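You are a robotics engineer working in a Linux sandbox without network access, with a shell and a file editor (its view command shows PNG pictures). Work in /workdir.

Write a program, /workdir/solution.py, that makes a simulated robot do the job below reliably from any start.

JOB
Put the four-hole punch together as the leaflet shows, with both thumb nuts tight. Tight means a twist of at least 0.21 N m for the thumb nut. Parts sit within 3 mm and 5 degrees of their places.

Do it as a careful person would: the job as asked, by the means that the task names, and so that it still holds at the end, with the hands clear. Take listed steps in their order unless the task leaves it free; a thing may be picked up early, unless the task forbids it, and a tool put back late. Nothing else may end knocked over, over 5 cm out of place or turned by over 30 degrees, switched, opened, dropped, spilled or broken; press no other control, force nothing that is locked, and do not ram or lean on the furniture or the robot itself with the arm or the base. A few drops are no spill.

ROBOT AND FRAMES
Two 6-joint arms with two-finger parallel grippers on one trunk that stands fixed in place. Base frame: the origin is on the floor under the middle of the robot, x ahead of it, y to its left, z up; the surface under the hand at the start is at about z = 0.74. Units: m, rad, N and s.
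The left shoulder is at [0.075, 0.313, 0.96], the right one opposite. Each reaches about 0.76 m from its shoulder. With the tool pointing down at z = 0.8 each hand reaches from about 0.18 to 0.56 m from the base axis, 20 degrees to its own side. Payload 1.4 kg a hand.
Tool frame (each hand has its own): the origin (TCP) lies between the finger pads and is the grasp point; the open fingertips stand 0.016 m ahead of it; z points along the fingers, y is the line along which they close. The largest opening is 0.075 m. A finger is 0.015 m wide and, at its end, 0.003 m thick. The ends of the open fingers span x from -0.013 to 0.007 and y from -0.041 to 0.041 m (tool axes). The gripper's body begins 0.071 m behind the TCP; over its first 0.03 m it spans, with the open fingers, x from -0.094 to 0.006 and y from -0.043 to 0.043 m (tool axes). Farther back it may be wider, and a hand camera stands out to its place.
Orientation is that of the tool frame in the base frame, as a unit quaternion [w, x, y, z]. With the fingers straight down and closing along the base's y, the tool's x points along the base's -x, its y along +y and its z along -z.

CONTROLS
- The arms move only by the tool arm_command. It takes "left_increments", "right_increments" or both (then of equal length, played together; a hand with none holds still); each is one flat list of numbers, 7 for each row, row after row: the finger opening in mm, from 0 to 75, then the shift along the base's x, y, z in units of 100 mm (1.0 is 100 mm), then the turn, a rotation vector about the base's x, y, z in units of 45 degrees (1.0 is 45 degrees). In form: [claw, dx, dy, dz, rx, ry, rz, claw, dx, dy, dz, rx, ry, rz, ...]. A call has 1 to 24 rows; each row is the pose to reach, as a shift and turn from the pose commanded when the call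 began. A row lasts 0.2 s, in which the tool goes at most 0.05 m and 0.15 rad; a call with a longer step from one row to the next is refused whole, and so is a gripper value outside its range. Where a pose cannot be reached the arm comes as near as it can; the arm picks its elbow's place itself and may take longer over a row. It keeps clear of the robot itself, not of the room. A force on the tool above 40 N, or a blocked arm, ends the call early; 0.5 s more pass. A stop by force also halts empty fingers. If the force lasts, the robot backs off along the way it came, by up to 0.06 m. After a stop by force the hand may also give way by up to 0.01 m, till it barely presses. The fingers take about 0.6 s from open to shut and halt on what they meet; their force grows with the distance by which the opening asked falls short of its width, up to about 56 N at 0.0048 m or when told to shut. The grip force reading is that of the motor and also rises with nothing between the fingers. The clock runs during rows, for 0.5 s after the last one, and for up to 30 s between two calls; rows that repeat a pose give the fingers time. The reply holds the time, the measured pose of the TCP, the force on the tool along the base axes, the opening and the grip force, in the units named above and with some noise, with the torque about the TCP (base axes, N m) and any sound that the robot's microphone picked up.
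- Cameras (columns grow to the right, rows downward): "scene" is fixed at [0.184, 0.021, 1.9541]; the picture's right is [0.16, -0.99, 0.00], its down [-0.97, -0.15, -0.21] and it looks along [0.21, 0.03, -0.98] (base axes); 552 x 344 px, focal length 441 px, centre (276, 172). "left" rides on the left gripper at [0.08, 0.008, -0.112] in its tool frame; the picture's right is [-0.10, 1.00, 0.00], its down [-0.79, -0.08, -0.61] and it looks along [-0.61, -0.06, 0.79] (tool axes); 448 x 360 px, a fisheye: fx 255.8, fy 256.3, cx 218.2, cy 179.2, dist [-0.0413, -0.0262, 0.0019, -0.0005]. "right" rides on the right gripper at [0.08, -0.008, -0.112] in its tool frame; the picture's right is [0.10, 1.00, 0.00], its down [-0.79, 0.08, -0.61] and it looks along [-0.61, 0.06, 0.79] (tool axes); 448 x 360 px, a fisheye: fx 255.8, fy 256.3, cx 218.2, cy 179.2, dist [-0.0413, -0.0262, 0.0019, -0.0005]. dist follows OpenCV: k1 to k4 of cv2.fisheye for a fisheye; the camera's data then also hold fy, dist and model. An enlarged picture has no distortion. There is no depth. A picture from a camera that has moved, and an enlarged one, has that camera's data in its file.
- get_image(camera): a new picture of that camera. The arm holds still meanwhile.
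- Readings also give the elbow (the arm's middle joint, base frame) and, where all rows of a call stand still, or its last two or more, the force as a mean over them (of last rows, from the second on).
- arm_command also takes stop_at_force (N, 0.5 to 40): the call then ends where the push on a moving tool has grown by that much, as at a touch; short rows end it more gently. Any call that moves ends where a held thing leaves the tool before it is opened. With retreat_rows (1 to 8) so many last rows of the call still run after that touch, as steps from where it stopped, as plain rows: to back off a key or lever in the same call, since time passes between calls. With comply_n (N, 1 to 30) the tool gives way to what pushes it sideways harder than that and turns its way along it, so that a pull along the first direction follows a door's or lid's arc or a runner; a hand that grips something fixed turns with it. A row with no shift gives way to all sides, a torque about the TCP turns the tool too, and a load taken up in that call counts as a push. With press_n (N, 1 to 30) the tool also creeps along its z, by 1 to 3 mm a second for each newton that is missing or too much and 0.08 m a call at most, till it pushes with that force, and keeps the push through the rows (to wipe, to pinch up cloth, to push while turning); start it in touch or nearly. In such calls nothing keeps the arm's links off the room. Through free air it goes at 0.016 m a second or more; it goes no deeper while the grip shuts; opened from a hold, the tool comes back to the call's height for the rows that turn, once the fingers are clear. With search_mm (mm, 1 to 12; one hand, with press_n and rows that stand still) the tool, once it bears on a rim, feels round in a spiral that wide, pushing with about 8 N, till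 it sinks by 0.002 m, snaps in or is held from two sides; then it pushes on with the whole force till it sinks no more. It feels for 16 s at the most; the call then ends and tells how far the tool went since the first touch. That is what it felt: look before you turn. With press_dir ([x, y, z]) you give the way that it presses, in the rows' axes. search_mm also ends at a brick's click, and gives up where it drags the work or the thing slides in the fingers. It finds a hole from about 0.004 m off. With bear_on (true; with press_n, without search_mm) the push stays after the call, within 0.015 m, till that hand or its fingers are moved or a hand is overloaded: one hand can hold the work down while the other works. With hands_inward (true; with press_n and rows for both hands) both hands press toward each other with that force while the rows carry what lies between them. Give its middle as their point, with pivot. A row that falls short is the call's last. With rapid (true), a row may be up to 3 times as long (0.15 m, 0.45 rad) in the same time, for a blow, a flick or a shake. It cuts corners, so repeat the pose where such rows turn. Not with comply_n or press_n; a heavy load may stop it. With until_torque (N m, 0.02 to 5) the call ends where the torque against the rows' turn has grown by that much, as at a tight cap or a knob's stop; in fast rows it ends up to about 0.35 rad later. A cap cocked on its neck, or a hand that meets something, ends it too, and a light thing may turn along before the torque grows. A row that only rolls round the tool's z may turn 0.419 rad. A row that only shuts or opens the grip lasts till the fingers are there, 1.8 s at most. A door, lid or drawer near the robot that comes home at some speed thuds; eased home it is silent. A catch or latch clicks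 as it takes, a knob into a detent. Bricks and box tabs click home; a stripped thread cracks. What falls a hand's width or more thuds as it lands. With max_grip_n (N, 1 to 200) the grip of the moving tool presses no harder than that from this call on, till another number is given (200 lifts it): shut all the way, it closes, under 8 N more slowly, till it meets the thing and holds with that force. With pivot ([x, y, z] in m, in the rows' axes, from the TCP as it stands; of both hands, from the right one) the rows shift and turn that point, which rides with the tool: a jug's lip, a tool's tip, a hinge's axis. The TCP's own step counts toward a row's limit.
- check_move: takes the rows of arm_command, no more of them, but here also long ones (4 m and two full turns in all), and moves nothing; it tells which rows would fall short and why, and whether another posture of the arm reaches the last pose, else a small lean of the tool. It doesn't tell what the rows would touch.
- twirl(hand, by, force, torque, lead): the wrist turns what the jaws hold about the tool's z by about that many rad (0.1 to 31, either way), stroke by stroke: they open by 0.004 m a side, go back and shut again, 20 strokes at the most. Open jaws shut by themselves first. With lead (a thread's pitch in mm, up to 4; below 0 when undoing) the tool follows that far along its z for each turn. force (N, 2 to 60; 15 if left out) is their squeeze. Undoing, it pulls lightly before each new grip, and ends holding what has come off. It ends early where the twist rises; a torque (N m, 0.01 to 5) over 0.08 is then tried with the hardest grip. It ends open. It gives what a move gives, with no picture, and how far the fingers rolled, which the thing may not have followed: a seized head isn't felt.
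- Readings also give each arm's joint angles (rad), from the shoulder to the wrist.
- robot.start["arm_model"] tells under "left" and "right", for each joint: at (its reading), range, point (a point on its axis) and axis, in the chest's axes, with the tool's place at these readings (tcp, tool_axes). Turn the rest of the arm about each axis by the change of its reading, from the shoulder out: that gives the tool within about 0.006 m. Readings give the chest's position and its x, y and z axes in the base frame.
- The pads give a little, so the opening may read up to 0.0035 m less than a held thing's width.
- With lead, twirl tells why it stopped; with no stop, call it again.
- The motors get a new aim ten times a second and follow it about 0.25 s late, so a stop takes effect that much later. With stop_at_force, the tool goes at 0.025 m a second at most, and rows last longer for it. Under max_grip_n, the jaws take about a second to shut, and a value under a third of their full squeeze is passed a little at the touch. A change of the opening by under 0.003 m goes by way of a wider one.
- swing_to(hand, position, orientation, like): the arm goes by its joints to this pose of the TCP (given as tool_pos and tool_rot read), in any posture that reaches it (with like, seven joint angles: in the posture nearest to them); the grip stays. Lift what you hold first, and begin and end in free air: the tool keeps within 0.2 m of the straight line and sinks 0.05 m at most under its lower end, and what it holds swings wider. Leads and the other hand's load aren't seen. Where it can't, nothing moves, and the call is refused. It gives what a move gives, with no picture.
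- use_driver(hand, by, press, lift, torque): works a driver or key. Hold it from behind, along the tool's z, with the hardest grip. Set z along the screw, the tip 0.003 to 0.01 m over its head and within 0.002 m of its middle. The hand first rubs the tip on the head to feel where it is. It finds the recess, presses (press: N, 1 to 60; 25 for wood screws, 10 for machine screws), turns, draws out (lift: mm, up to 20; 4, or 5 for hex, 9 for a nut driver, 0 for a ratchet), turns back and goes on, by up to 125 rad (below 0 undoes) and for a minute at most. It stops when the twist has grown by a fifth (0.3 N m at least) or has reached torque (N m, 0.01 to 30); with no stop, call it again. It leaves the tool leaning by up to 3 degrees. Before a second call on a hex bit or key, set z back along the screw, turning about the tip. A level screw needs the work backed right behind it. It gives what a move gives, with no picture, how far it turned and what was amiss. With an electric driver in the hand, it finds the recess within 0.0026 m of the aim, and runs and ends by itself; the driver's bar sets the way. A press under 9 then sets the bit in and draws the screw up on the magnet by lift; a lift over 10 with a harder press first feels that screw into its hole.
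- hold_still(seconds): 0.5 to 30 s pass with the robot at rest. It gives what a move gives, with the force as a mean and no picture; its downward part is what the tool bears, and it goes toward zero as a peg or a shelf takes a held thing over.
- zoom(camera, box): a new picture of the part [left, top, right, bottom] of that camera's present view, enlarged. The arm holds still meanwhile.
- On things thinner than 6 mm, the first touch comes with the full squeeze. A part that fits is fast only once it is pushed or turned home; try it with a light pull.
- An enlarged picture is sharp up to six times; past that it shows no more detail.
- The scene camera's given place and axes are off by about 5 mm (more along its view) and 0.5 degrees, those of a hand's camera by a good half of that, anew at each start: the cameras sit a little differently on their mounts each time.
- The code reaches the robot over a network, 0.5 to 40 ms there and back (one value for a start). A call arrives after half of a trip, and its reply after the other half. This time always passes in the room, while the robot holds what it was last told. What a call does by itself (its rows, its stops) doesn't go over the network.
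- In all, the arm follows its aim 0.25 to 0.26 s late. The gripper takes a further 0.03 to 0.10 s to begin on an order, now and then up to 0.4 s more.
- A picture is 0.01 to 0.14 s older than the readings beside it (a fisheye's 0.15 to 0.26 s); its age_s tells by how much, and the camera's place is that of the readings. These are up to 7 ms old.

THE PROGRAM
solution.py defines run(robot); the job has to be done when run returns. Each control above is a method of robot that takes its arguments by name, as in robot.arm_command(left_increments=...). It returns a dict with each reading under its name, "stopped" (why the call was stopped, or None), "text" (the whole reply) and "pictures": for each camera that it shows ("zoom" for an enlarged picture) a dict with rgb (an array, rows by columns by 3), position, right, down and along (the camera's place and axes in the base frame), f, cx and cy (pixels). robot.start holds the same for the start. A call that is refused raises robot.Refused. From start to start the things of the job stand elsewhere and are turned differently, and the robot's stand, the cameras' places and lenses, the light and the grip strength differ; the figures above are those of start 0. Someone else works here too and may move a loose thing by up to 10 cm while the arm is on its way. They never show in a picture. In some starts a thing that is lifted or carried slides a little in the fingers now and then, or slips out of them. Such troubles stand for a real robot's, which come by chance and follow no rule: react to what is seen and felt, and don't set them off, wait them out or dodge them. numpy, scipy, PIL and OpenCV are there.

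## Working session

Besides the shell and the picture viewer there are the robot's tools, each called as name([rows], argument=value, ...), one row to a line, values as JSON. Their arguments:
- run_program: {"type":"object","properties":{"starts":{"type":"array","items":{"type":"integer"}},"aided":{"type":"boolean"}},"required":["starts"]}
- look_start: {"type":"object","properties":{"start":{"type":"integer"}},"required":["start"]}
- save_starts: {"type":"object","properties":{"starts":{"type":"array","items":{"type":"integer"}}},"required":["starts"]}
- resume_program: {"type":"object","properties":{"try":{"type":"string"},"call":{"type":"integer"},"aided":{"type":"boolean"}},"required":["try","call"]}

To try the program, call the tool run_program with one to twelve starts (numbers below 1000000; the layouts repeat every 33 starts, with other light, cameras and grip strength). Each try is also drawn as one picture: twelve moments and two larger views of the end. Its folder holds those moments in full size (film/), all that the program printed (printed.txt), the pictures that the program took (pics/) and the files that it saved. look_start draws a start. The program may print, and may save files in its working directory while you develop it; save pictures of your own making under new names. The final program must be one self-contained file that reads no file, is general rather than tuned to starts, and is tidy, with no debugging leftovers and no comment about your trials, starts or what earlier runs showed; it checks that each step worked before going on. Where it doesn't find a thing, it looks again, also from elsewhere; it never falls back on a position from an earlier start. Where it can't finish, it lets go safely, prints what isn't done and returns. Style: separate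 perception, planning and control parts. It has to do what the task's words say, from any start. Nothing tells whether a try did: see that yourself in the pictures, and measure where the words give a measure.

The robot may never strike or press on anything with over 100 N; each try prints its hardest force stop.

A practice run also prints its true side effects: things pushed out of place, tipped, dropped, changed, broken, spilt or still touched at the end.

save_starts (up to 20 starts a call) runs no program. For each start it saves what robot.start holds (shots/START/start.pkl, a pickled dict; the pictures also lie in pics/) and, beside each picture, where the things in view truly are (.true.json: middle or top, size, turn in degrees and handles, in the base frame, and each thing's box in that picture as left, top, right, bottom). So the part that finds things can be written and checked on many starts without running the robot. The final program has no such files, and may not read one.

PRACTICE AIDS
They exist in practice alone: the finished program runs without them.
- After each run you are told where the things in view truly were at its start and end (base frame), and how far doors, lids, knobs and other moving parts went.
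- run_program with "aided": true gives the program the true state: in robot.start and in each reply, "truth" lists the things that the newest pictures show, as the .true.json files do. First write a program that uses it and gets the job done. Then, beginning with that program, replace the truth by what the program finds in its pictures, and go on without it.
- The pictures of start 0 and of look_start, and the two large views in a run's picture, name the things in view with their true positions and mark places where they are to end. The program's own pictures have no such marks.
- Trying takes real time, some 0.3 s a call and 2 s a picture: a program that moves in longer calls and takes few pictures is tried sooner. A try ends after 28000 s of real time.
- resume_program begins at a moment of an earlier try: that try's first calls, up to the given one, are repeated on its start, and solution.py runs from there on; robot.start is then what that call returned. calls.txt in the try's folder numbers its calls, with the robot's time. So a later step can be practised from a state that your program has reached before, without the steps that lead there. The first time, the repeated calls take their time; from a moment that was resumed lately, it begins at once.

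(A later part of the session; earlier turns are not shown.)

```bash
cd /workdir; cat src/j_nuts.py src/y_job.py src/z_run.py dev/dbg.py dev/ev.sh; cat /tmp/w/coil.py
```

```text
from i_handling import *  #DBG


class Screwing(Fitting):
    """Starts a thumb nut on its stud, runs it down stroke by stroke, and tightens it."""

    LEAD = 1.25 * MM
    MOST_TURNS = 11
    WIDE = NUT.width + 16 * MM
    LIGHT_GRIP = 15
    # The joints' friction adds up to 0.1 N m to the twist that is read.
    AIMED_TWIST, LEAST_TWIST = 0.42, 0.34

    def stroke(self, tool):
        """The poses that a tool pose takes on the widest stroke about the stud, a quarter radian apart."""
        point = self.seat[:3, 3]
        first, last = widest_stroke(self.arm.model, self.handling.relief, tool, point, self.WIDE)
        if first - last < 1.2 or angle_between(tool[:3, 2], -UP) > 0.38:
            raise Setback("the thumb nut can't be turned as it is held")
        angles = np.linspace(first, last, 2 + int((first - last) / 0.25))
        return raised(spun(tool, point, angles), (angles - first) / (2 * np.pi) * self.LEAD)

    def arrive(self):
        tool = self.stroke(self.handling.tool_for(Station(self.seat)))[0]
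        self.handling.bring(raised(tool, self.clear + 20 * MM))

    def note(self, text):  #DBG
        a = self.arm; log('  nut', text, 'open %.1f' % (a.opening * 1e3), 'grip', a.reading('gripper_force'), 'moment', a.reading('moment'), 'tcp', (a.tool[:3, 3] - self.seat[:3, 3]) * 1e3, 'yaw %.1f' % np.degrees(yaw_of(a.tool)))  #DBG

    def start_thread(self):
        """Set the nut on the stud and turn it until a light pull no longer lifts it.

        Returns the stroke at a height at which the fingers can hold the nut all the way down.
        """
        arm, depth = self.arm, self.step.depth
        for attempt, (farther, radius, press, drag) in enumerate(self.TRIES[:4]):
            self.line_up()
            stroke = self.stroke(self.tool())
            tools = shift(farther * unit(self.sight_line * [1, 1, 0]) + (depth - 3 * MM) * UP) @ stroke
            arm.follow(raised(tools[:1], 9 * MM), settle=True)
            arm.land(tools[0], 0.02, 1.5)
            self.note('landed')  #DBG
            if attempt:
                arm.feel(raised(tools[0], 3 * MM), self.seat[:3, 3], 0.7 * radius, press, drag, rows=23)
                self.note('felt')  #DBG
            arm.trace(np.concatenate([line(a, b)[[4, 9]] for a, b in zip(tools, tools[1:])]), -2.0 * UP)
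            self.note('turned %d' % len(tools))  #DBG
            before = arm.tool
            arm.land(raised(before, 9 * MM), 0.02)
            self.note('pulled')  #DBG
            if arm.tool[2, 3] - before[2, 3] < 3.5 * MM:
                arm.land(before)
                return raised(stroke, before[2, 3] - stroke[-1, 2, 3] - 6 * MM)
            arm.rise(17 * MM)
            arm.follow(raised(tools[::-1], 23 * MM))
        raise Misfit("the thumb nut doesn't take on its thread")

    def turn_back(self, tools, force):
        """Let the nut go, and grip it again at the start of a stroke."""
        arm = self.arm
        arm.release(self.WIDE)
        now = np.linalg.norm(twist_between(arm.goal, tools), axis=1).argmin()
        arm.play(arm.aims(np.concatenate([tools[now::-1], tools[:1]])), tools[0], rapid=True)
        arm.set_grip(0, max_grip_n=force)
        if not self.handling.holding:
            raise Setback("the fingers missed the thumb nut on its stud")

    def run_down(self, tools):
        """Turn the nut through a stroke with a light grip; False if the twist rose on the way."""
        self.turn_back(tools, self.LIGHT_GRIP)
        try:
            self.arm.play(self.arm.aims(tools[1:]), tools[-1], rapid=True, until_torque=0.2)
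        except Stopped:
            self.note('stopped')  #DBG
            return False
        self.note('stroke')  #DBG
        return True

    def tighten(self, tools):
        """Turn the nut in small steps with the hardest grip; True once the twist shows that it is tight."""
        arm, twists = self.arm, []
        self.turn_back(tools, arm.FULL_GRIP)
        for tool in spun(tools[0], self.seat[:3, 3], -0.04 * np.arange(1, 26)):
            arm.play([arm.aims(tool)] * 2, tool)
            twists.append(arm.reading("moment")[2])
            if twists[-1] > self.AIMED_TWIST:
                break
        log('  twists', twists); self.note('tight')  #DBG
        return twists[-1] > self.AIMED_TWIST or np.mean(twists[-3:]) > self.LEAST_TWIST

    def screw_down(self, tools):
        """Turn the nut stroke by stroke until it is tight; after a setback, grip it a little lower."""
        setbacks, strokes = 0, int(2 * np.pi * self.MOST_TURNS / (0.24 * len(tools)))
        for stroke in range(strokes + 3):
            try:
                if (stroke >= strokes or not self.run_down(tools)) and self.tighten(tools):
                    log('  nut turns %.1f' % (stroke * 0.24 * len(tools) / 6.28))  #DBG
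                    return True
            except Setback as setback:  #DBG
                log('  nut setback', setback.args[0])  #DBG
                setbacks, tools = setbacks + 1, raised(tools, -2 * MM * (setbacks < 2))  #DBG
            except Setback:
                setbacks, tools = setbacks + 1, raised(tools, -2 * MM * (setbacks < 2))
        return False

    def fit(self):
        self.arrive()
        tools = self.start_thread()
        self.thing.place, self.handling.held = self.seat, None
        tight = self.screw_down(tools)
        self.arm.release(self.WIDE)
        self.arm.rise(HOVER)
        if not tight:
            raise Unfinished("a thumb nut doesn't come tight")

    def check(self, views):
        """A nut that has come tight is not taken off again; if it isn't seen to be down, that is reported."""
        try:
            super().check(views)
        except Setback as doubt:
            log('DOUBT', doubt.args[0])  #DBG
            self.scene.remarks.append(doubt.args[0])
from j_nuts import *  #DBG


# =============================================================================
# The job: the leaflet's steps
# =============================================================================

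class Job:
    """Works through the steps, and tries again after a setback."""

    MOST_MOVES = 14
    # Where a part of one kind doesn't fit, those of another kind are looked at again.
    RESTS_ON = {BED: DIE, GUIDE: COLLAR, PIN: SPRING, HANDLE: PIN}

    def __init__(self, scene):
        self.scene = scene
        self.handling = None

    def part_on(self, step, spot):
        seat = step.seat(self.scene.base.place, spot)
        return next((thing for thing in self.scene.punch[1:] if np.allclose(thing.place, seat, atol=MM)), None)

    def seats(self, step):
        """The free seats of a step, by their spots."""
        return {spot: step.seat(self.scene.base.place, spot) for spot in step.spots if not self.part_on(step, spot)}

    def open_steps(self):
        return [step for step in STEPS if self.seats(step)]

    def choose(self, step, goals):
        """The loose part that is the easiest to bring to a goal, and its first move or stroke."""
        scene = self.scene
        planners = [Planner([arm.model for arm in scene.arms], thing, scene.besides(thing), scene.bare)
                    for thing in scene.all(step.kind) if not thing.seated]
        choices = [(planner.first_move(goals), planner.thing) for planner in planners]
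        if step.kind.small and not any(move for move, _ in choices):
            choices = [(planner.raking(), planner.thing) for planner in planners]
        if not any(move for move, _ in choices):
            raise Missing(f"no {step.kind.name} is within reach", *[planner.thing for planner in planners])
        return min((choice for choice in choices if choice[0]), key=lambda choice: choice[0].cost)

    def fit(self, step, spot):
        """Fit the held part and look at it; should it slip, it may still have dropped into its seat."""
        handling = self.handling
        fitting = (Screwing if step.kind is NUT else Fitting)(handling, step, spot)
        try:
            fitting.fit()
        except Setback:
            if handling.holding or handling.held is None or step.kind is NUT:
                raise
            if np.linalg.norm((handling.carried.middle - fitting.seat[:3, 3])[:2]) > 15 * MM:
                raise
            handling.give_up()
        self.handling = None
        self.confirm(fitting, fitting.view_from_here())

    def confirm(self, checking, views):
        """Count a part as seated if pictures show it so, and follow the punch if they show that it has shifted."""
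        scene, thing = self.scene, checking.thing
        thing.seated = False
        checking.check(views)
        if np.linalg.norm((checking.punch.bounds - as_one(scene.punch).bounds)[:, :2], axis=1).max() > 12 * MM:
            log('PUNCH MOVED', twist_between(scene.base.place, checking.punch.place) * 1e3)  #DBG
            scene.move_punch(checking.punch.place)
        thing.place, thing.seated = checking.step.seat(scene.base.place, checking.spot), True

    def review(self, step):
        """Look again at the parts that those of a step are to rest on."""
        for earlier in STEPS:
            for spot in earlier.spots if earlier.kind is self.RESTS_ON.get(step.kind) else ():
                thing = self.part_on(earlier, spot)
                if thing and not (spot in step.spots and self.part_on(step, spot)):
                    checking = min((Checking(self.scene, arm, thing, earlier, spot) for arm in self.scene.arms),
                                   key=lambda checking: checking.next_lookout([])[0])
                    self.scene.clear_for(checking.arm.model)
                    self.confirm(checking, [])

    def move_one(self, step):
        """Bring one part nearer to a free seat; True if it now sits there."""
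        goals = {spot: Station(seat, final=True) for spot, seat in self.seats(step).items()}
        move, thing = self.choose(step, list(goals.values()))
        arm = self.scene.clear_for(move.model)
        log('PICK', step.kind.name, arm.side, thing.middle * 1e3, 'tilt %.0f' % np.degrees(thing.tilt), 'cost %.1f' % move.cost, 'pitch %.0f' % np.degrees(angle_between(move.tool[:3, 2], -UP)), 'elbow %.2f' % arm.model.posture(move.tool)[2], 'rake' if isinstance(move, Stroke) else 'final' if move.station.final else 'relay')  #DBG
        self.handling = Handling(self.scene, arm, thing)
        arm.model.failures.append(move.tool)
        if isinstance(move, Stroke):
            self.handling.rake(move)
            arm.model.failures.pop()
        else:
            self.handling.take(move.tool)
            arm.model.failures.pop()
            if move.station.final:
                self.fit(step, next(spot for spot, goal in goals.items() if goal is move.station))
                log('SEATED', step.kind.name)  #DBG
            else:
                self.handling.put_aside(move.station)
        self.handling = None
        return thing.seated

    def empty_hand(self):
        if self.handling:
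            self.handling.give_up()
            self.handling = None

    def recover(self, setback):
        """Empty the hand after a setback, and look for what has gone."""
        self.empty_hand()
        if isinstance(setback, Misfit):
            self.scene.find_punch()
            self.review(self.open_steps()[0])
        if isinstance(setback, Missing):
            self.scene.search(self.open_steps()[0].kind, setback.args[1:])

    def assemble(self):
        setback, moves = None, 0
        while self.open_steps():
            try:
                if setback:
                    self.recover(setback)
                setback = None
                moves = 0 if self.move_one(self.open_steps()[0]) else moves + 1
            except Setback as trouble:
                log('SETBACK', trouble.args[0])  #DBG
                setback, moves = trouble, moves + 1
            if moves > self.MOST_MOVES:
                raise Unfinished(setback.args[0] if setback else "a part can't be brought to its seat")

    def stand_clear(self):
        """Put down whatever is held, and take both hands away from the punch."""
        for action in [self.empty_hand] * 2 + [lambda arm=arm: arm.park(Relief(self.scene.things))
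                                               for arm in self.scene.arms]:
            try:
                action()
            except (Setback, Unfinished) as trouble:
                print(f"While standing clear: {trouble.args[0]}.")
def run(robot):
    scene = Scene([Arm(robot, side) for side in ("left", "right")])
    robot, scene = begin(robot); log('start', which_start(robot) if robot.truth else '?')  #DBG
    job = Job(scene)
    try:
        scene.survey()
        checkpoint('survey', scene)  #DBG
        job.assemble()
    except (Setback, Unfinished) as trouble:
        log('FAILED', trouble.args[0])  #DBG
        left = ", ".join(step.kind.name for step in (job.open_steps() if scene.all(BASE) else STEPS))
        print(f"Not finished: {trouble.args[0]}. Still to be fitted: {left}.")
    else:
        print("The punch is put together, and both thumb nuts are tight.")
    for remark in scene.remarks:
        print(f"In doubt: {remark}.")
    job.stand_clear()
    log('END', 'peak', peak()); checkpoint('end', scene)  #DBG
import os, pickle, time
cv2.setNumThreads(1)
np.set_printoptions(precision=1, suppress=True, linewidth=200)
DBG = dict(n=0, robot=None, t=0.0, dir='.')
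def log(*a):
    with open(DBG['dir'] + '/log.txt', 'a') as f: print('%5.0f %4.0f %4d' % (DBG['t'], time.process_time(), DBG.get('calls', 0)), *a, file=f)
def overlay(view, items=(), text=''):
    im = view.rgb.copy()
    edge = cv2.morphologyEx(view.masked.astype(np.uint8), cv2.MORPH_GRADIENT, np.ones((2, 2), np.uint8)) > 0
    im[edge] = (0, 160, 255)
    for k, t in enumerate(items):
        for u in Trace.of(view, t.shape, t.place, [o for o in items if o is not t]).pixels:
            cv2.circle(im, (int(u[0] * 8), int(u[1] * 8)), 5, [(255, 0, 255), (0, 255, 0), (0, 255, 255)][k % 3], -1, shift=3)
    cv2.putText(im, text, (3, 14), 0, 0.45, (255, 0, 0), 1)
    return im
def show(tag, views, items=(), text=''):
    DBG['n'] += 1
    os.makedirs(DBG['dir'] + '/dbg', exist_ok=True)
    ims = [overlay(v, items, text) for v in views]; h = max(i.shape[0] for i in ims)
    cv2.imwrite(DBG['dir'] + '/dbg/%04d_%s.jpg' % (DBG['n'], tag), np.hstack([np.pad(i, ((0, h - i.shape[0]), (0, 0), (0, 0))) for i in ims])[:, :, ::-1], [cv2.IMWRITE_JPEG_QUALITY, 85])
    return DBG['n']
def dump(name, obj):
    os.makedirs(DBG['dir'] + '/dbg', exist_ok=True)
    pickle.dump(obj, open(DBG['dir'] + '/dbg/' + name + '.pkl', 'wb'))
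class Spy:
    def __init__(s, robot): s.r = robot; s.start = robot.start; s.Refused = robot.Refused; s.truth = robot.start.get('truth'); DBG['calls'] = 0
    def __getattr__(s, k):
        def f(**kw):
            DBG['calls'] += 1
            r = getattr(s.r, k)(**kw); DBG['t'] = r.get('time', DBG['t']); s.truth = r.get('truth', s.truth); s.last = r
            extra = [l for l in r.get('text', '').split('\n') if k not in ('zoom', 'get_image') and not l.startswith(('left_', 'right_', 'time', 'chest')) and l.strip() and 'joints allow' not in l]
            if extra: log('  reply', k, extra)
            return r
        return f

def KINDS(): return {k.name: k for k in BARS + SMALL_PARTS + (DIE_RACK, PIN_RACK, LEAFLET, TRUNK)}
TRUE_NAMES = {'base': 'punch base', 'paper bed': 'paper bed', 'handle bar': 'press bar', 'guide bar': 'guide bar', 'die': 'punch die', 'spring': 'return spring', 'pin': 'punch pin', 'collar': 'spacer collar', 'thumb nut': 'thumb nut'}
def truth_near(thing):
    T = [t for t in (DBG['robot'].truth or []) if t['name'] == TRUE_NAMES.get(thing.kind.name)]
    if not T: return 'no truth'
    t = min(T, key=lambda t: np.linalg.norm(t['centre'] - thing.middle))
    return 'truth %s tilt %s yaw %s err %s' % (np.multiply(t['centre'], 1e3), t.get('tilt'), t.get('yaw'), (thing.middle - t['centre']) * 1e3)
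def checkpoint(tag, scene, **extra):
    n = DBG['calls']; log('CHECKPOINT', tag, 'call', n)
    dump('ck_%s' % tag, dict(call=n, extra=extra, start=DBG['start'], bare=np.packbits(scene.bare), things=[(t.kind.name, t.place, t.seated) for t in scene.things],
         arms=[(a.model.errors, a.model.mount, a.model.table, a.aim, a.grip, a.goal, a.burden, a.trim, {k: v for k, v in a.reply.items() if k != 'pictures'}) for a in scene.arms]))
def begin(robot, resume=None):
    robot = DBG['robot'] = Spy(robot); DBG['start'] = robot.start
    if not resume: return robot, Scene([Arm(robot, s) for s in ('left', 'right')])
    D = pickle.load(open('/workdir/runs/%s/dbg/ck_%s.pkl' % resume, 'rb')); now = robot.start; DBG['start'] = robot.start = D['start']; DBG['calls'] = D['call']
    scene = Scene([Arm(robot, s) for s in ('left', 'right')])
    for a, d in zip(scene.arms, D['arms']):
        a.model.errors, a.model.mount, a.model.table, a.aim, a.grip = d[:5]; a.reply = d[-1]; a.goal = a.model.true(a.aim)
        if len(d) > 6: a.goal, a.burden, a.trim = d[5:8]
    scene.things = [Thing(KINDS()[n], p, s) for n, p, s in D['things']]; scene.bare = np.unpackbits(D['bare']).reshape(Chart(.002).shape) > 0
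    DBG['extra'] = D.get('extra')
    return robot, scene
def keep(tag, shots, **kw):
    dump('%s%04d' % (tag, DBG['n'] + 1), dict(shots=[(s.model.kinematics.shoulder[1] > 0, s.posture, s.opening, s.pictures) for s in shots], truth=DBG['robot'].truth, **kw))
def rel(arm, tool, held):
    place = tool @ held.place; t = twist_between(place, arm.tool @ held.place); R = place[:3, :3] if not held.kind.small else about(2, yaw_of(tool) + np.pi)
    return np.r_[t[:3] @ R, t[3:] @ R] * 1e3
def which_start(robot):
    T = robot.start.get('truth') or []; P = np.array([t['centre'] for t in T]); best = (9, -1)
    for s in range(20):
        import json; Q = json.load(open('/workdir/dev/starts.json'))[str(s)]
        d = np.median(np.linalg.norm(P[:, None] - np.array(Q), axis=2).min(1)); best = min(best, (d, s))
    return best[1]
def peak():
    import resource; return resource.getrusage(resource.RUSAGE_SELF).ru_maxrss // 1024
#!/bin/bash
# ev.sh RUN START : condensed events
grep -E "PICK|SETBACK|SEATED|FAILED|DESYNC|stopped in|END" /workdir/runs/$1_start$2/log.txt | sed 's/reply arm_command.*stopped in/STOP/; s/; the commanded.*//' | cut -c1-150 | awk '{k=$4$5$6$7$8$9$10; if (k!=p) print; p=k}' | grep -v "SEATED" 
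import sys; sys.path.insert(0,'/workdir/dev'); import lib, close, glob
from sol import *
import sol
class Coil:
    def __init__(self, radius, wire, turns, levels, hand=1):
        t=np.linspace(0,turns[-1],int(16*turns[-1])+1)
        line=np.c_[radius*np.cos(2*np.pi*t),hand*radius*np.sin(2*np.pi*t),np.interp(t,turns,levels)]*MM
        self.points,self.steps,self.wire=line,np.gradient(line,axis=0),wire*MM
    def edges(self,eye):
        rays=unit(eye-self.points); side=self.wire*unit(np.cross(self.steps,rays))
        points=np.vstack([self.points+side,self.points-side]); steps=np.vstack([self.steps]*2); rays=np.vstack([rays]*2)
        fine=np.vstack([self.points,(self.points[1:]+self.points[:-1])/2])
        off=fine-points[:,None]; ahead=(off*rays[:,None]).sum(2)
        hidden=((ahead>2*self.wire)&((off**2).sum(2)-ahead**2<(1.25*self.wire)**2)).any(1)
        return points[~hidden],steps[~hidden]
def load(kind,pat):
    out=[]
    for run in ['033_start0','033_start9','033_start12']:
        scene=close.load(run); M={a.side=='left':a.model for a in scene.arms}
        for f in sorted(glob.glob('runs/%s/dbg/%s*.pkl'%(run,pat))):
            D=pickle.load(open(f,'rb'))
            if D['kind']==kind: D['shots']=[Shot(M[bool(l)],p,o,pics) for l,p,o,pics in D['shots']]; D['file']=f; out.append(D)
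    return out
if __name__=='__main__':
    data=[]
    for D in load('spring','pre'):
        if abs(D['place'][2,2])<.3:
            V=D['shots'][-1].views(); T=[t for t in D['truth'] if t['name']=='return spring']
            place=small_part_closely(views_of(D['shots']),Thing(SPRING,D['place']),[])
            if place is not None and abs(place[2,2])<.3: data.append((V,place,D['file']))
        if len(data)>=12: break
    for hand in (1,-1):
        c=Coil(6.7,.75,[0,1,6,7],[.75,2.5,23.5,25.25],hand); res=[]
        for V,place,f in data:
            fits=[refine(V,c,place@pose(about(2,a)),[.2,.2,.2,.003,.003,.003],1.5*MM) for a in np.arange(8)*np.pi/4]
            b=max(fits,key=lambda f:f.share); res.append(b)
        print(hand,np.round([100*b.share for b in res]))
        if hand==1: pickle.dump([(V[0].rgb,V[0].focal,V[0].centre,V[0].camera,b.place,b.share) for (V,_,_),b in zip(data,res)],open('/tmp/w/coil.pkl','wb')); R=res; C=c
    ims=[]
    for (V,_,_),b in list(zip(data,R))[:6]:
        v=V[0]; tr=Trace.of(v,C,b.place); m=tr.pixels.mean(0).astype(int).clip(110,337); im=cv2.resize(v.rgb[m[1]-110:m[1]+110,m[0]-110:m[0]+110],None,fx=2,fy=2,interpolation=cv2.INTER_CUBIC)
        for u in (tr.pixels-m+110+.25)*2: cv2.circle(im,(int(u[0]),int(u[1])),1,(255,0,255),-1)
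        ims.append(im)
    cv2.imwrite('/tmp/w/s.png',np.vstack([np.hstack(ims[:3]),np.hstack(ims[3:6])])[:,:,::-1])
```

```bash
cd /workdir; cat dev/held.py dev/close.py dev/lib.py | head -120; grep -n "spring" runs/033_start0/log.txt | head -30
```

```text
import sys,glob,re,collections,numpy as np
np.set_printoptions(precision=1,suppress=True,linewidth=200)
S=collections.defaultdict(list); SN=collections.defaultdict(list)
for run in sys.argv[1:]:
  for f in sorted(glob.glob('runs/%s_start*/log.txt'%run)):
    for l in open(f):
        m=re.search(r'PICK (.*?) (left|right).*pitch (\d+)',l)
        if m: kind=m.group(1); first=None; n=0; ns=0; pitch=int(m.group(3))
        m=re.search(r'held \[(.*?)\] \[(.*?)\] (\S+)',l)
        if m:
            p=np.array(m.group(1).split(),float); d=np.array(m.group(2).split(),float); n+=1
            if first is None: first=p
            if n==2: S[kind].append(np.r_[p-first,d[3:],d[1],float(m.group(3))*100])
        m=re.search(r'sound \[(.*?)\]',l)
        if m:
            ns+=1
            if ns==1: SN[kind].append(np.mean(np.array(m.group(1).split(),float)))
for k,v in S.items():
    v=np.array(v); print('%-11s'%k,len(v),'first',np.median(v[:,:3],0),v[:,:3].std(0),'second',np.median(v[:,3:7],0),v[:,3:7].std(0),'share',np.percentile(v[:,7],[0,10,50]))
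for k,v in SN.items(): print(k,np.sort(v))
import sys; sys.path.insert(0,'/workdir/dev'); import lib
from sol import *
class R: pass
def load(run,tag='survey'):
    D=pickle.load(open('/workdir/runs/%s/dbg/ck_%s.pkl'%(run,tag),'rb')); r=R(); r.start=D['start']; r.Refused=Exception
    return begin(r,(run,tag))[1]
if __name__=='__main__':
    s=int(sys.argv[1]); run='021_start%d'%s; scene=load(run); C=pickle.load(open('/workdir/runs/%s/dbg/close.pkl'%run,'rb'))
    for side,i,post,op,pics,truth,tool in C:
        arm=[a for a in scene.arms if a.side==side][0]; t=scene.things[i]; DBG['robot'].truth=truth
        if not t.kind.small: continue
        V=Shot(arm.model,post,op,pics).views(); I=Inspection(V,scene.besides(t))
        b=carry(t.place,[0,0,t.shape.cylinders[-1,2:4].mean()])
        g=I.identify(b,[t.kind])
        n=show('c',V,[g.thing] if g else [],'%s p%.0f'%(t.kind.name,np.degrees(np.arccos(-tool[2,2]))))
        print(s,n,t.kind.name,'tilt %.0f'%np.degrees(t.tilt),' | '.join('t%.0f %.0f c%.2f e%.2f' % (np.degrees(g.thing.tilt), g.evidence, g.colour, g.edges) for g in I.ranking[:3]), (g.thing.middle-t.middle)*1e3 if g else None)
import sys,glob,re,types
def load(upto='y'):
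    src=[f for f in sorted(glob.glob('/workdir/src/[a-y]_*.py')) if f.split('/')[-1][0]<=upto]
    m=types.ModuleType('sol'); sys.modules['sol']=m
    for i,f in enumerate(src):
        exec(compile(re.sub(r'(?m)^from [a-z]_\w+ import.*$','',open(f).read()),f,'exec'),m.__dict__)
        if i==0: exec(compile(open('/workdir/dev/dbg.py').read(),'dbg','exec'),m.__dict__)
    import os; m.DBG['dir']=os.environ.get('WDIR','/tmp/w'); os.makedirs('/tmp/w',exist_ok=True)
    return m
load()
21:   67   25  108 blob 0.79 [475. 346.  12.] 4 OK spring t0 272 c0.74 e0.34 | spring t26 90 c0.61 e0.18 | spring t16 76 c0.69 e0.24
22:   67   25  108 blob 0.78 [ 436. -290.   12.] 4 OK thumb nut t0 763 c0.90 e0.50 | thumb nut t180 623 c0.90 e0.37 | spring t0 296 c0.81 e0.17
23:   67   25  108 blob 0.77 [523. 505.  12.] 4 OK spring t0 313 c0.76 e0.63 | thumb nut t0 6 c-0.07 e0.41 | thumb nut t180 4 c-0.08 e0.41
26:   67   26  108 blob 0.74 [340.  85.   6.] 4 OK thumb nut t0 1064 c0.96 e0.76 | thumb nut t180 910 c0.95 e0.59 | spring t0 358 c0.97 e0.30
29:   67   27  108 blob 0.69 [592. 163.   6.] 4 OK spring t0 348 c0.73 e0.61
30:   67   27  108 blob 0.66 [643. 115.  12.] 4 OK spring t0 344 c0.67 e0.59
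51:   67   40  108 thing spring [523.2 505.6 754.5] yaw -0 tilt 0
52:   67   40  108 thing spring [592.2 161.  755.3] yaw 0 tilt 0
53:   67   40  108 thing spring [642.8 114.9 753.2] yaw -0 tilt 0
54:   67   40  108 thing spring [475.3 346.6 755.4] yaw 0 tilt 0
274:  681   63  424 PICK spring left [475.3 346.6 755.4] tilt 0 cost 0.9 pitch 0 elbow 1.29 final
286:  704   64  439 SETBACK the spring finds nothing beside its seat
293:  747   69  497 PICK spring left [350.   0. 753.] tilt 0 cost 0.9 pitch 0 elbow 1.33 final
296:  754   69  501 SETBACK the spring has gone from its place
297:  788   72  553 blob 0.59 [346.  25.   6.] 4 OK spring t0 245 c0.45 e0.58 | spring t10 69 c0.41 e0.59 | spring t2 54 c0.40 e0.56
298:  788   72  553 found spring [346.4  20.9 751.9] tilt 0 truth [347.  25. 753.] tilt 0 yaw 91.0 err [-0.6 -4.1 -1.1]
299:  788   73  553 PICK spring left [346.4  20.9 751.9] tilt 0 cost 0.9 pitch 0 elbow 1.39 final
309:  814   73  568 SETBACK the spring finds nothing beside its seat
315:  858   77  626 PICK spring left [350.  -0. 753.] tilt 0 cost 0.9 pitch 0 elbow 1.33 final
331:  900   79  650  done spring 111 2 0.50 [-155.8 -164.3   -0.5   -2.9    1.1    0.6] False truth [473. 159. 803.] tilt 90 yaw -22.0 err [10.1 14.2  1.9]
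334:  903   80  652  done spring 113 3 0.33 [-326.2  185.5  -20.8    5.9  -10.2    0.8] False truth [473. 159. 803.] tilt 90 yaw -22.0 err [-1.2 -0.3  2.4]
335:  903   80  652 SETBACK the spring isn't seen on its seat
338:  933   85  701 blob 0.37 [478. 160.  61.] 4 -- spring t85 13 c0.07 e0.31 | spring t88 13 c0.07 e0.29 | spring t0 -6 c0.03 e0.16
339:  933   85  701 blob 0.36 [ 487. -221.   12.] 2 -- spring t0 -12 c0.04 e0.03
340:  933   85  701 blob 0.35 [ 484. -203.   23.] 2 -- spring t0 -45 c-0.02 e0.05
341:  933   85  701 blob 0.22 [244. 301.   6.] 4 -- spring t0 -25 c0.03 e0.06
342:  933   85  701 blob 0.22 [244. 304.   6.] 4 -- spring t0 -14 c0.05 e0.08
344:  973   90  751 blob 0.34 [478. 160.  61.] 4 -- spring t0 -11 c0.01 e0.18 | spring t86 -13 c0.01 e0.31 | spring t91 -13 c0.01 e0.32
345:  973   90  751 blob 0.26 [ 247. -470.    6.] 4 -- spring t0 -40 c-0.02 e0.10
346:  973   90  751 blob 0.24 [478. 178.  61.] 4 -- spring t0 -20 c0.01 e0.12
```

```bash
cd /workdir; sed -n 274,336p runs/033_start0/log.txt | cut -c1-220; python3 dev/held.py 033
```

```text
  681   63  424 PICK spring left [475.3 346.6 755.4] tilt 0 cost 0.9 pitch 0 elbow 1.29 final
  688   64  428  close 350 c0.90 e0.84 [-6.5  0.   0.   0. ]
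  688   64  428  fit 0.79 [-4.1  2.5 -0.  -0.4 -0.6  0.2]
  688   64  428  delta [-12.7   2.    0.    1.6  -1.1  -3. ] truth [477. 348. 753.] tilt 0 yaw 77.0 err [-0.  -2.4 -0.6]
  695   64  431  closed 0.0144 55.8 miss [20.1 12.1 -7.9 -0.9 -6.9  2.7]
  697   64  433  held [-5.3  0.  11.5] [ 3.  56.2 -1.  -1.1 -0.5  4. ] 0.75 truth [480. 350. 780.] tilt 1 yaw 79.0 err [ 1.8 -5.5 -4.5]
  700   64  435 LAG [-19.   30.7 -34.4  34.    1.9  16.5] elbow 1.07
  700   64  435  held [-7.1 -0.5 15.6] [ 2.5 -5.1 -0.8 -3.7 -1.3  6. ] 0.86 truth [478. 179. 837.] tilt 5 yaw 133.0 err [ 7.8 -5.5 -9.4]
  700   64  436 LAG [-18.9  31.  -35.   34.3   1.9  16.5] elbow 1.07
  700   64  436  ref 0.76 1567 [-6.6 -6.3 -3.8 -0.2 -0.4 -1.1] sd [1.9 2.  1.  0.1 0.1 0.3]
  703   64  438   gap [-5.3 -5.3] [ -7.6 -25.7   2.3   3.7  -3.4  -5.2] [1.1, 0.0, 1.2]
  704   64  439   gap [-5.8 -5.8] [ -7.5 -27.7   2.3   3.8  -3.4  -5.7] [-0.1, -0.7, 3.1]
  704   64  439 SETBACK the spring finds nothing beside its seat
  707   64  441 LAG [-16.3  12.  -43.1  45.7   3.3  13.6] elbow 1.01
  707   64  441  held [-10.7  -1.8  21.6] [ -6.6 -36.8   0.9  -1.8  -0.3   1.1] 0.84 truth [472. 169. 849.] tilt 3 yaw 133.0 err [ 9.  -6.9 -9.7]
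  710   65  443 LAG [-17.5  32.7 -49.6  45.5  -0.2   9.6] elbow 1.24
  710   65  443  held [-12.   -2.2  22.6] [ 3.  16.1 -0.7  0.3  0.2  1.5] 0.86 truth [350.  19. 788.] tilt 2 yaw 91.0 err [  5.2 -13.2 -10. ]
  747   66  497 spot base 0.64 [478.  46.] -90
  747   68  497 punch fits ['0.58', '0.58', '0.34'] [-0.  -0.   3.  -0.  -0.2 -0. ]
  747   69  497 PICK spring left [350.   0. 753.] tilt 0 cost 0.9 pitch 0 elbow 1.33 final
  754   69  501  close -65 c-0.09 e0.16 [6.7 0.  7.  0. ]
  754   69  501  identify t0 -65 c-0.09 e0.16
  754   69  501 SETBACK the spring has gone from its place
  788   72  553 blob 0.59 [346.  25.   6.] 4 OK spring t0 245 c0.45 e0.58 | spring t10 69 c0.41 e0.59 | spring t2 54 c0.40 e0.56
  788   72  553 found spring [346.4  20.9 751.9] tilt 0 truth [347.  25. 753.] tilt 0 yaw 91.0 err [-0.6 -4.1 -1.1]
  788   73  553 PICK spring left [346.4  20.9 751.9] tilt 0 cost 0.9 pitch 0 elbow 1.39 final
  798   73  557  close 336 c0.89 e0.80 [0. 0. 0. 0.]
  798   73  557  fit 0.86 [-5.7  2.6  0.   0.6 -0.  -0.3]
  798   73  557  delta [-13.2   5.4   0.    1.7  -0.4   2.7] truth [347.  25. 753.] tilt 0 yaw 91.0 err [ 1.2 -4.3  1.5]
  805   73  560  closed 0.014 56.2 miss [-1.   1.7 -3.   1.4 -1.   1.5]
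  807   73  562  held [-0.6  0.  12.5] [   5.3 -106.2    2.4   -4.9   -0.7    3.8] 0.86 truth [347.  25. 779.] tilt 0 yaw 92.0 err [-1.2 -8.8 -1.8]
  810   73  564  held [-4.1 -0.6 16.3] [  2.8 -48.7   1.6  -0.9  -0.2   2.4] 0.87 truth [478. 171. 835.] tilt 6 yaw 86.0 err [-0.  -5.3 -7.4]
  810   73  565  ref 0.71 2365 [ 6.3 -3.3 -0.3  2.2  0.7  3.4] sd [1.4 1.5 0.5 0.1 0.1 0.4]
  813   73  567   gap [-3.9 -3.9] [-3.4 -3.5  1.1  9.2  3.6 -4. ] [0.9, 0.3, -0.6]
  814   73  568   gap [-7.1 -7.1] [-3.4 -3.5  1.1  8.9  3.9 -7.2] [0.4, -0.6, 3.3]
  814   73  568 SETBACK the spring finds nothing beside its seat
  817   73  570  held [-4.4 -0.8 18.8] [  3.5 -28.3   2.5  -1.   -0.4   0.6] 0.88 truth [479. 163. 849.] tilt 9 yaw 87.0 err [-0.8 -7.  -8. ]
  820   74  572  in hand wide 0.73 -> 0.89 [  5.7 -75.7   5.6   0.    0.3  -4.9]
  820   74  572  held [-5.  -1.1 19.5] [  5.7 -75.7   5.6   0.    0.3  -4.9] 0.89 truth [354.   5. 786.] tilt 11 yaw 69.0 err [-2.4 -7.9 -0.9]
  858   75  626 spot base 0.66 [478.  46.] -90
  858   77  626 punch fits ['0.61', '0.61', '0.33'] [-0.  -0.  -1.8 -0.2 -0.2 -0. ]
  858   77  626 PICK spring left [350.  -0. 753.] tilt 0 cost 0.9 pitch 0 elbow 1.33 final
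  868   78  630  close 337 c0.89 e0.83 [0. 0. 0. 0.]
  868   78  630  fit 0.91 [-2.4 -2.1  0.   0.1 -0.8 -0.2]
  868   78  630  delta [-3.4 -1.2  0.   3.9  2.7  0.8] truth [354.   9. 753.] tilt 0 yaw 56.0 err [-0.1 -6.3  0.8]
  875   78  633  closed 0.0139 56.0 miss [ 0.1 -1.4  2.6  1.1 -2.   1.6]
  877   78  635  held [-1.1  0.  12.4] [   2.7 -110.2    1.3   -3.    -0.4    3.1] 0.84 truth [353.   9. 779.] tilt 1 yaw 58.0 err [-1.5 -8.6 -2. ]
  880   78  637  held [-2.6 -0.3 15.6] [  1.  -75.    0.9  -0.4  -0.3   0.2] 0.85 truth [479. 170. 835.] tilt 6 yaw 64.0 err [-0.4 -3.7 -6.1]
  880   78  638  ref 0.71 2324 [-4.4  1.9  2.4  2.2  1.4  2. ] sd [1.9 1.4 0.5 0.1 0.1 0.4]
  883   78  640   gap [-3. -3.] [ 2.7 -4.8 -0.2  9.6  4.1 -3. ] [-1.1, -0.1, 0.2]
  884   78  641   gap [-3.5 -3.5] [ 1.1 -3.6  1.1  9.9  4.2 -3.4] [-0.1, 1.1, 2.6]
  886   78  642   sound [-6.5 -6.5] ray [-21.8 -22.4 -95. ] slide [-0.6 -0.6]
  890   78  643   settled [-1.9 -5.4 -2.5  0.2 -0.   8.6]
  892   78  644   gap [1.2 1.2] [ 5.4  2.3  0.5 -0.5  0.6  1.2] [-1.0, 0.6, 3.4]
  896   78  648  ref 0.63 1931 [ 5.5  1.1 -3.3 -0.1 -1.1  7.3] sd [1.5 1.2 0.5 0.1 0.1 0.3]
  900   79  650  ref 0.61 1215 [-11.3 -10.5  -7.5   1.1   1.3  -4.1] sd [1.3 2.5 1.9 0.3 0.1 0.2]
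  900   79  650  seat wide 0.26 -> 0.50 [28.5 43.1 -0.  -0.3  0.9 -0.3] [-155.8 -164.3   -0.5   -2.9    1.1    0.6]
  900   79  650  done spring 111 2 0.50 [-155.8 -164.3   -0.5   -2.9    1.1    0.6] False truth [473. 159. 803.] tilt 90 yaw -22.0 err [10.1 14.2  1.9]
  903   79  652  ref 0.67 1007 [  4.4 -11.1  -1.3  -1.8  -1.2   1. ] sd [2.1 2.7 2.9 0.4 0.1 0.3]
  903   80  652  seat wide 0.19 -> 0.33 [19.7 42.6  0.  -0.3  0.7 -0.1] [-326.2  185.5  -20.8    5.9  -10.2    0.8]
  903   80  652  done spring 113 3 0.33 [-326.2  185.5  -20.8    5.9  -10.2    0.8] False truth [473. 159. 803.] tilt 90 yaw -22.0 err [-1.2 -0.3  2.4]
  903   80  652 SETBACK the spring isn't seen on its seat
  933   82  701 blob 0.44 [493. 145.  50.] 4 -- 
die         20 first [ 0.2 -0.1 -0.4] [1.7 0.2 2.6] second [ 0.1  0.  -0.2  1.2] [ 0.3  0.1  0.7 14. ] share [75.  83.6 91.5]
paper bed   4 first [ 0.1 -0.1  0. ] [0.4 0.1 0.2] second [-0.2 -0.2  0.3 -0.9] [0.1 0.1 0.2 1.2] share [79.  81.1 86. ]
collar      8 first [-0.3 -0.2  0. ] [0.6 0.1 0.5] second [0.  0.  0.  0.1] [0.1 0.  0.1 1.7] share [88.  88.  91.5]
guide bar   4 first [-0.2  0.1 -0.6] [0.2 0.1 0.4] second [-0.1  0.   0.1  1.8] [0.2 0.1 0.2 4.9] share [86.  88.4 96. ]
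thumb nut   12 first [-0.9  0.1  1.2] [1.5 0.2 1.7] second [ 0.   0.   0.1 -2. ] [0.8 0.2 1.5 6. ] share [78.  78.3 84.5]
spring      27 first [-2.8 -0.3  3.8] [2.4 0.5 4.5] second [ -0.7   0.    1.6 -19.4] [ 2.3  0.4  3.5 39.7] share [63.  76.6 86. ]
die [-1.4 -1.4 -1.2 -0.8 -0.7 -0.7 -0.7 -0.6 -0.6 -0.5 -0.1  0.1  0.1  0.4  1.   1.4  1.5  2.6 10. ]
spring [-6.5 -5.8 -5.4 -5.4 -5.2 -4.9 -4.4 -3.8 -3.4 -3.4 -2.9 -2.2 -0.6 -0.1  1.2  1.4  3.8  5.2  7.9  9.2 13.5]
```

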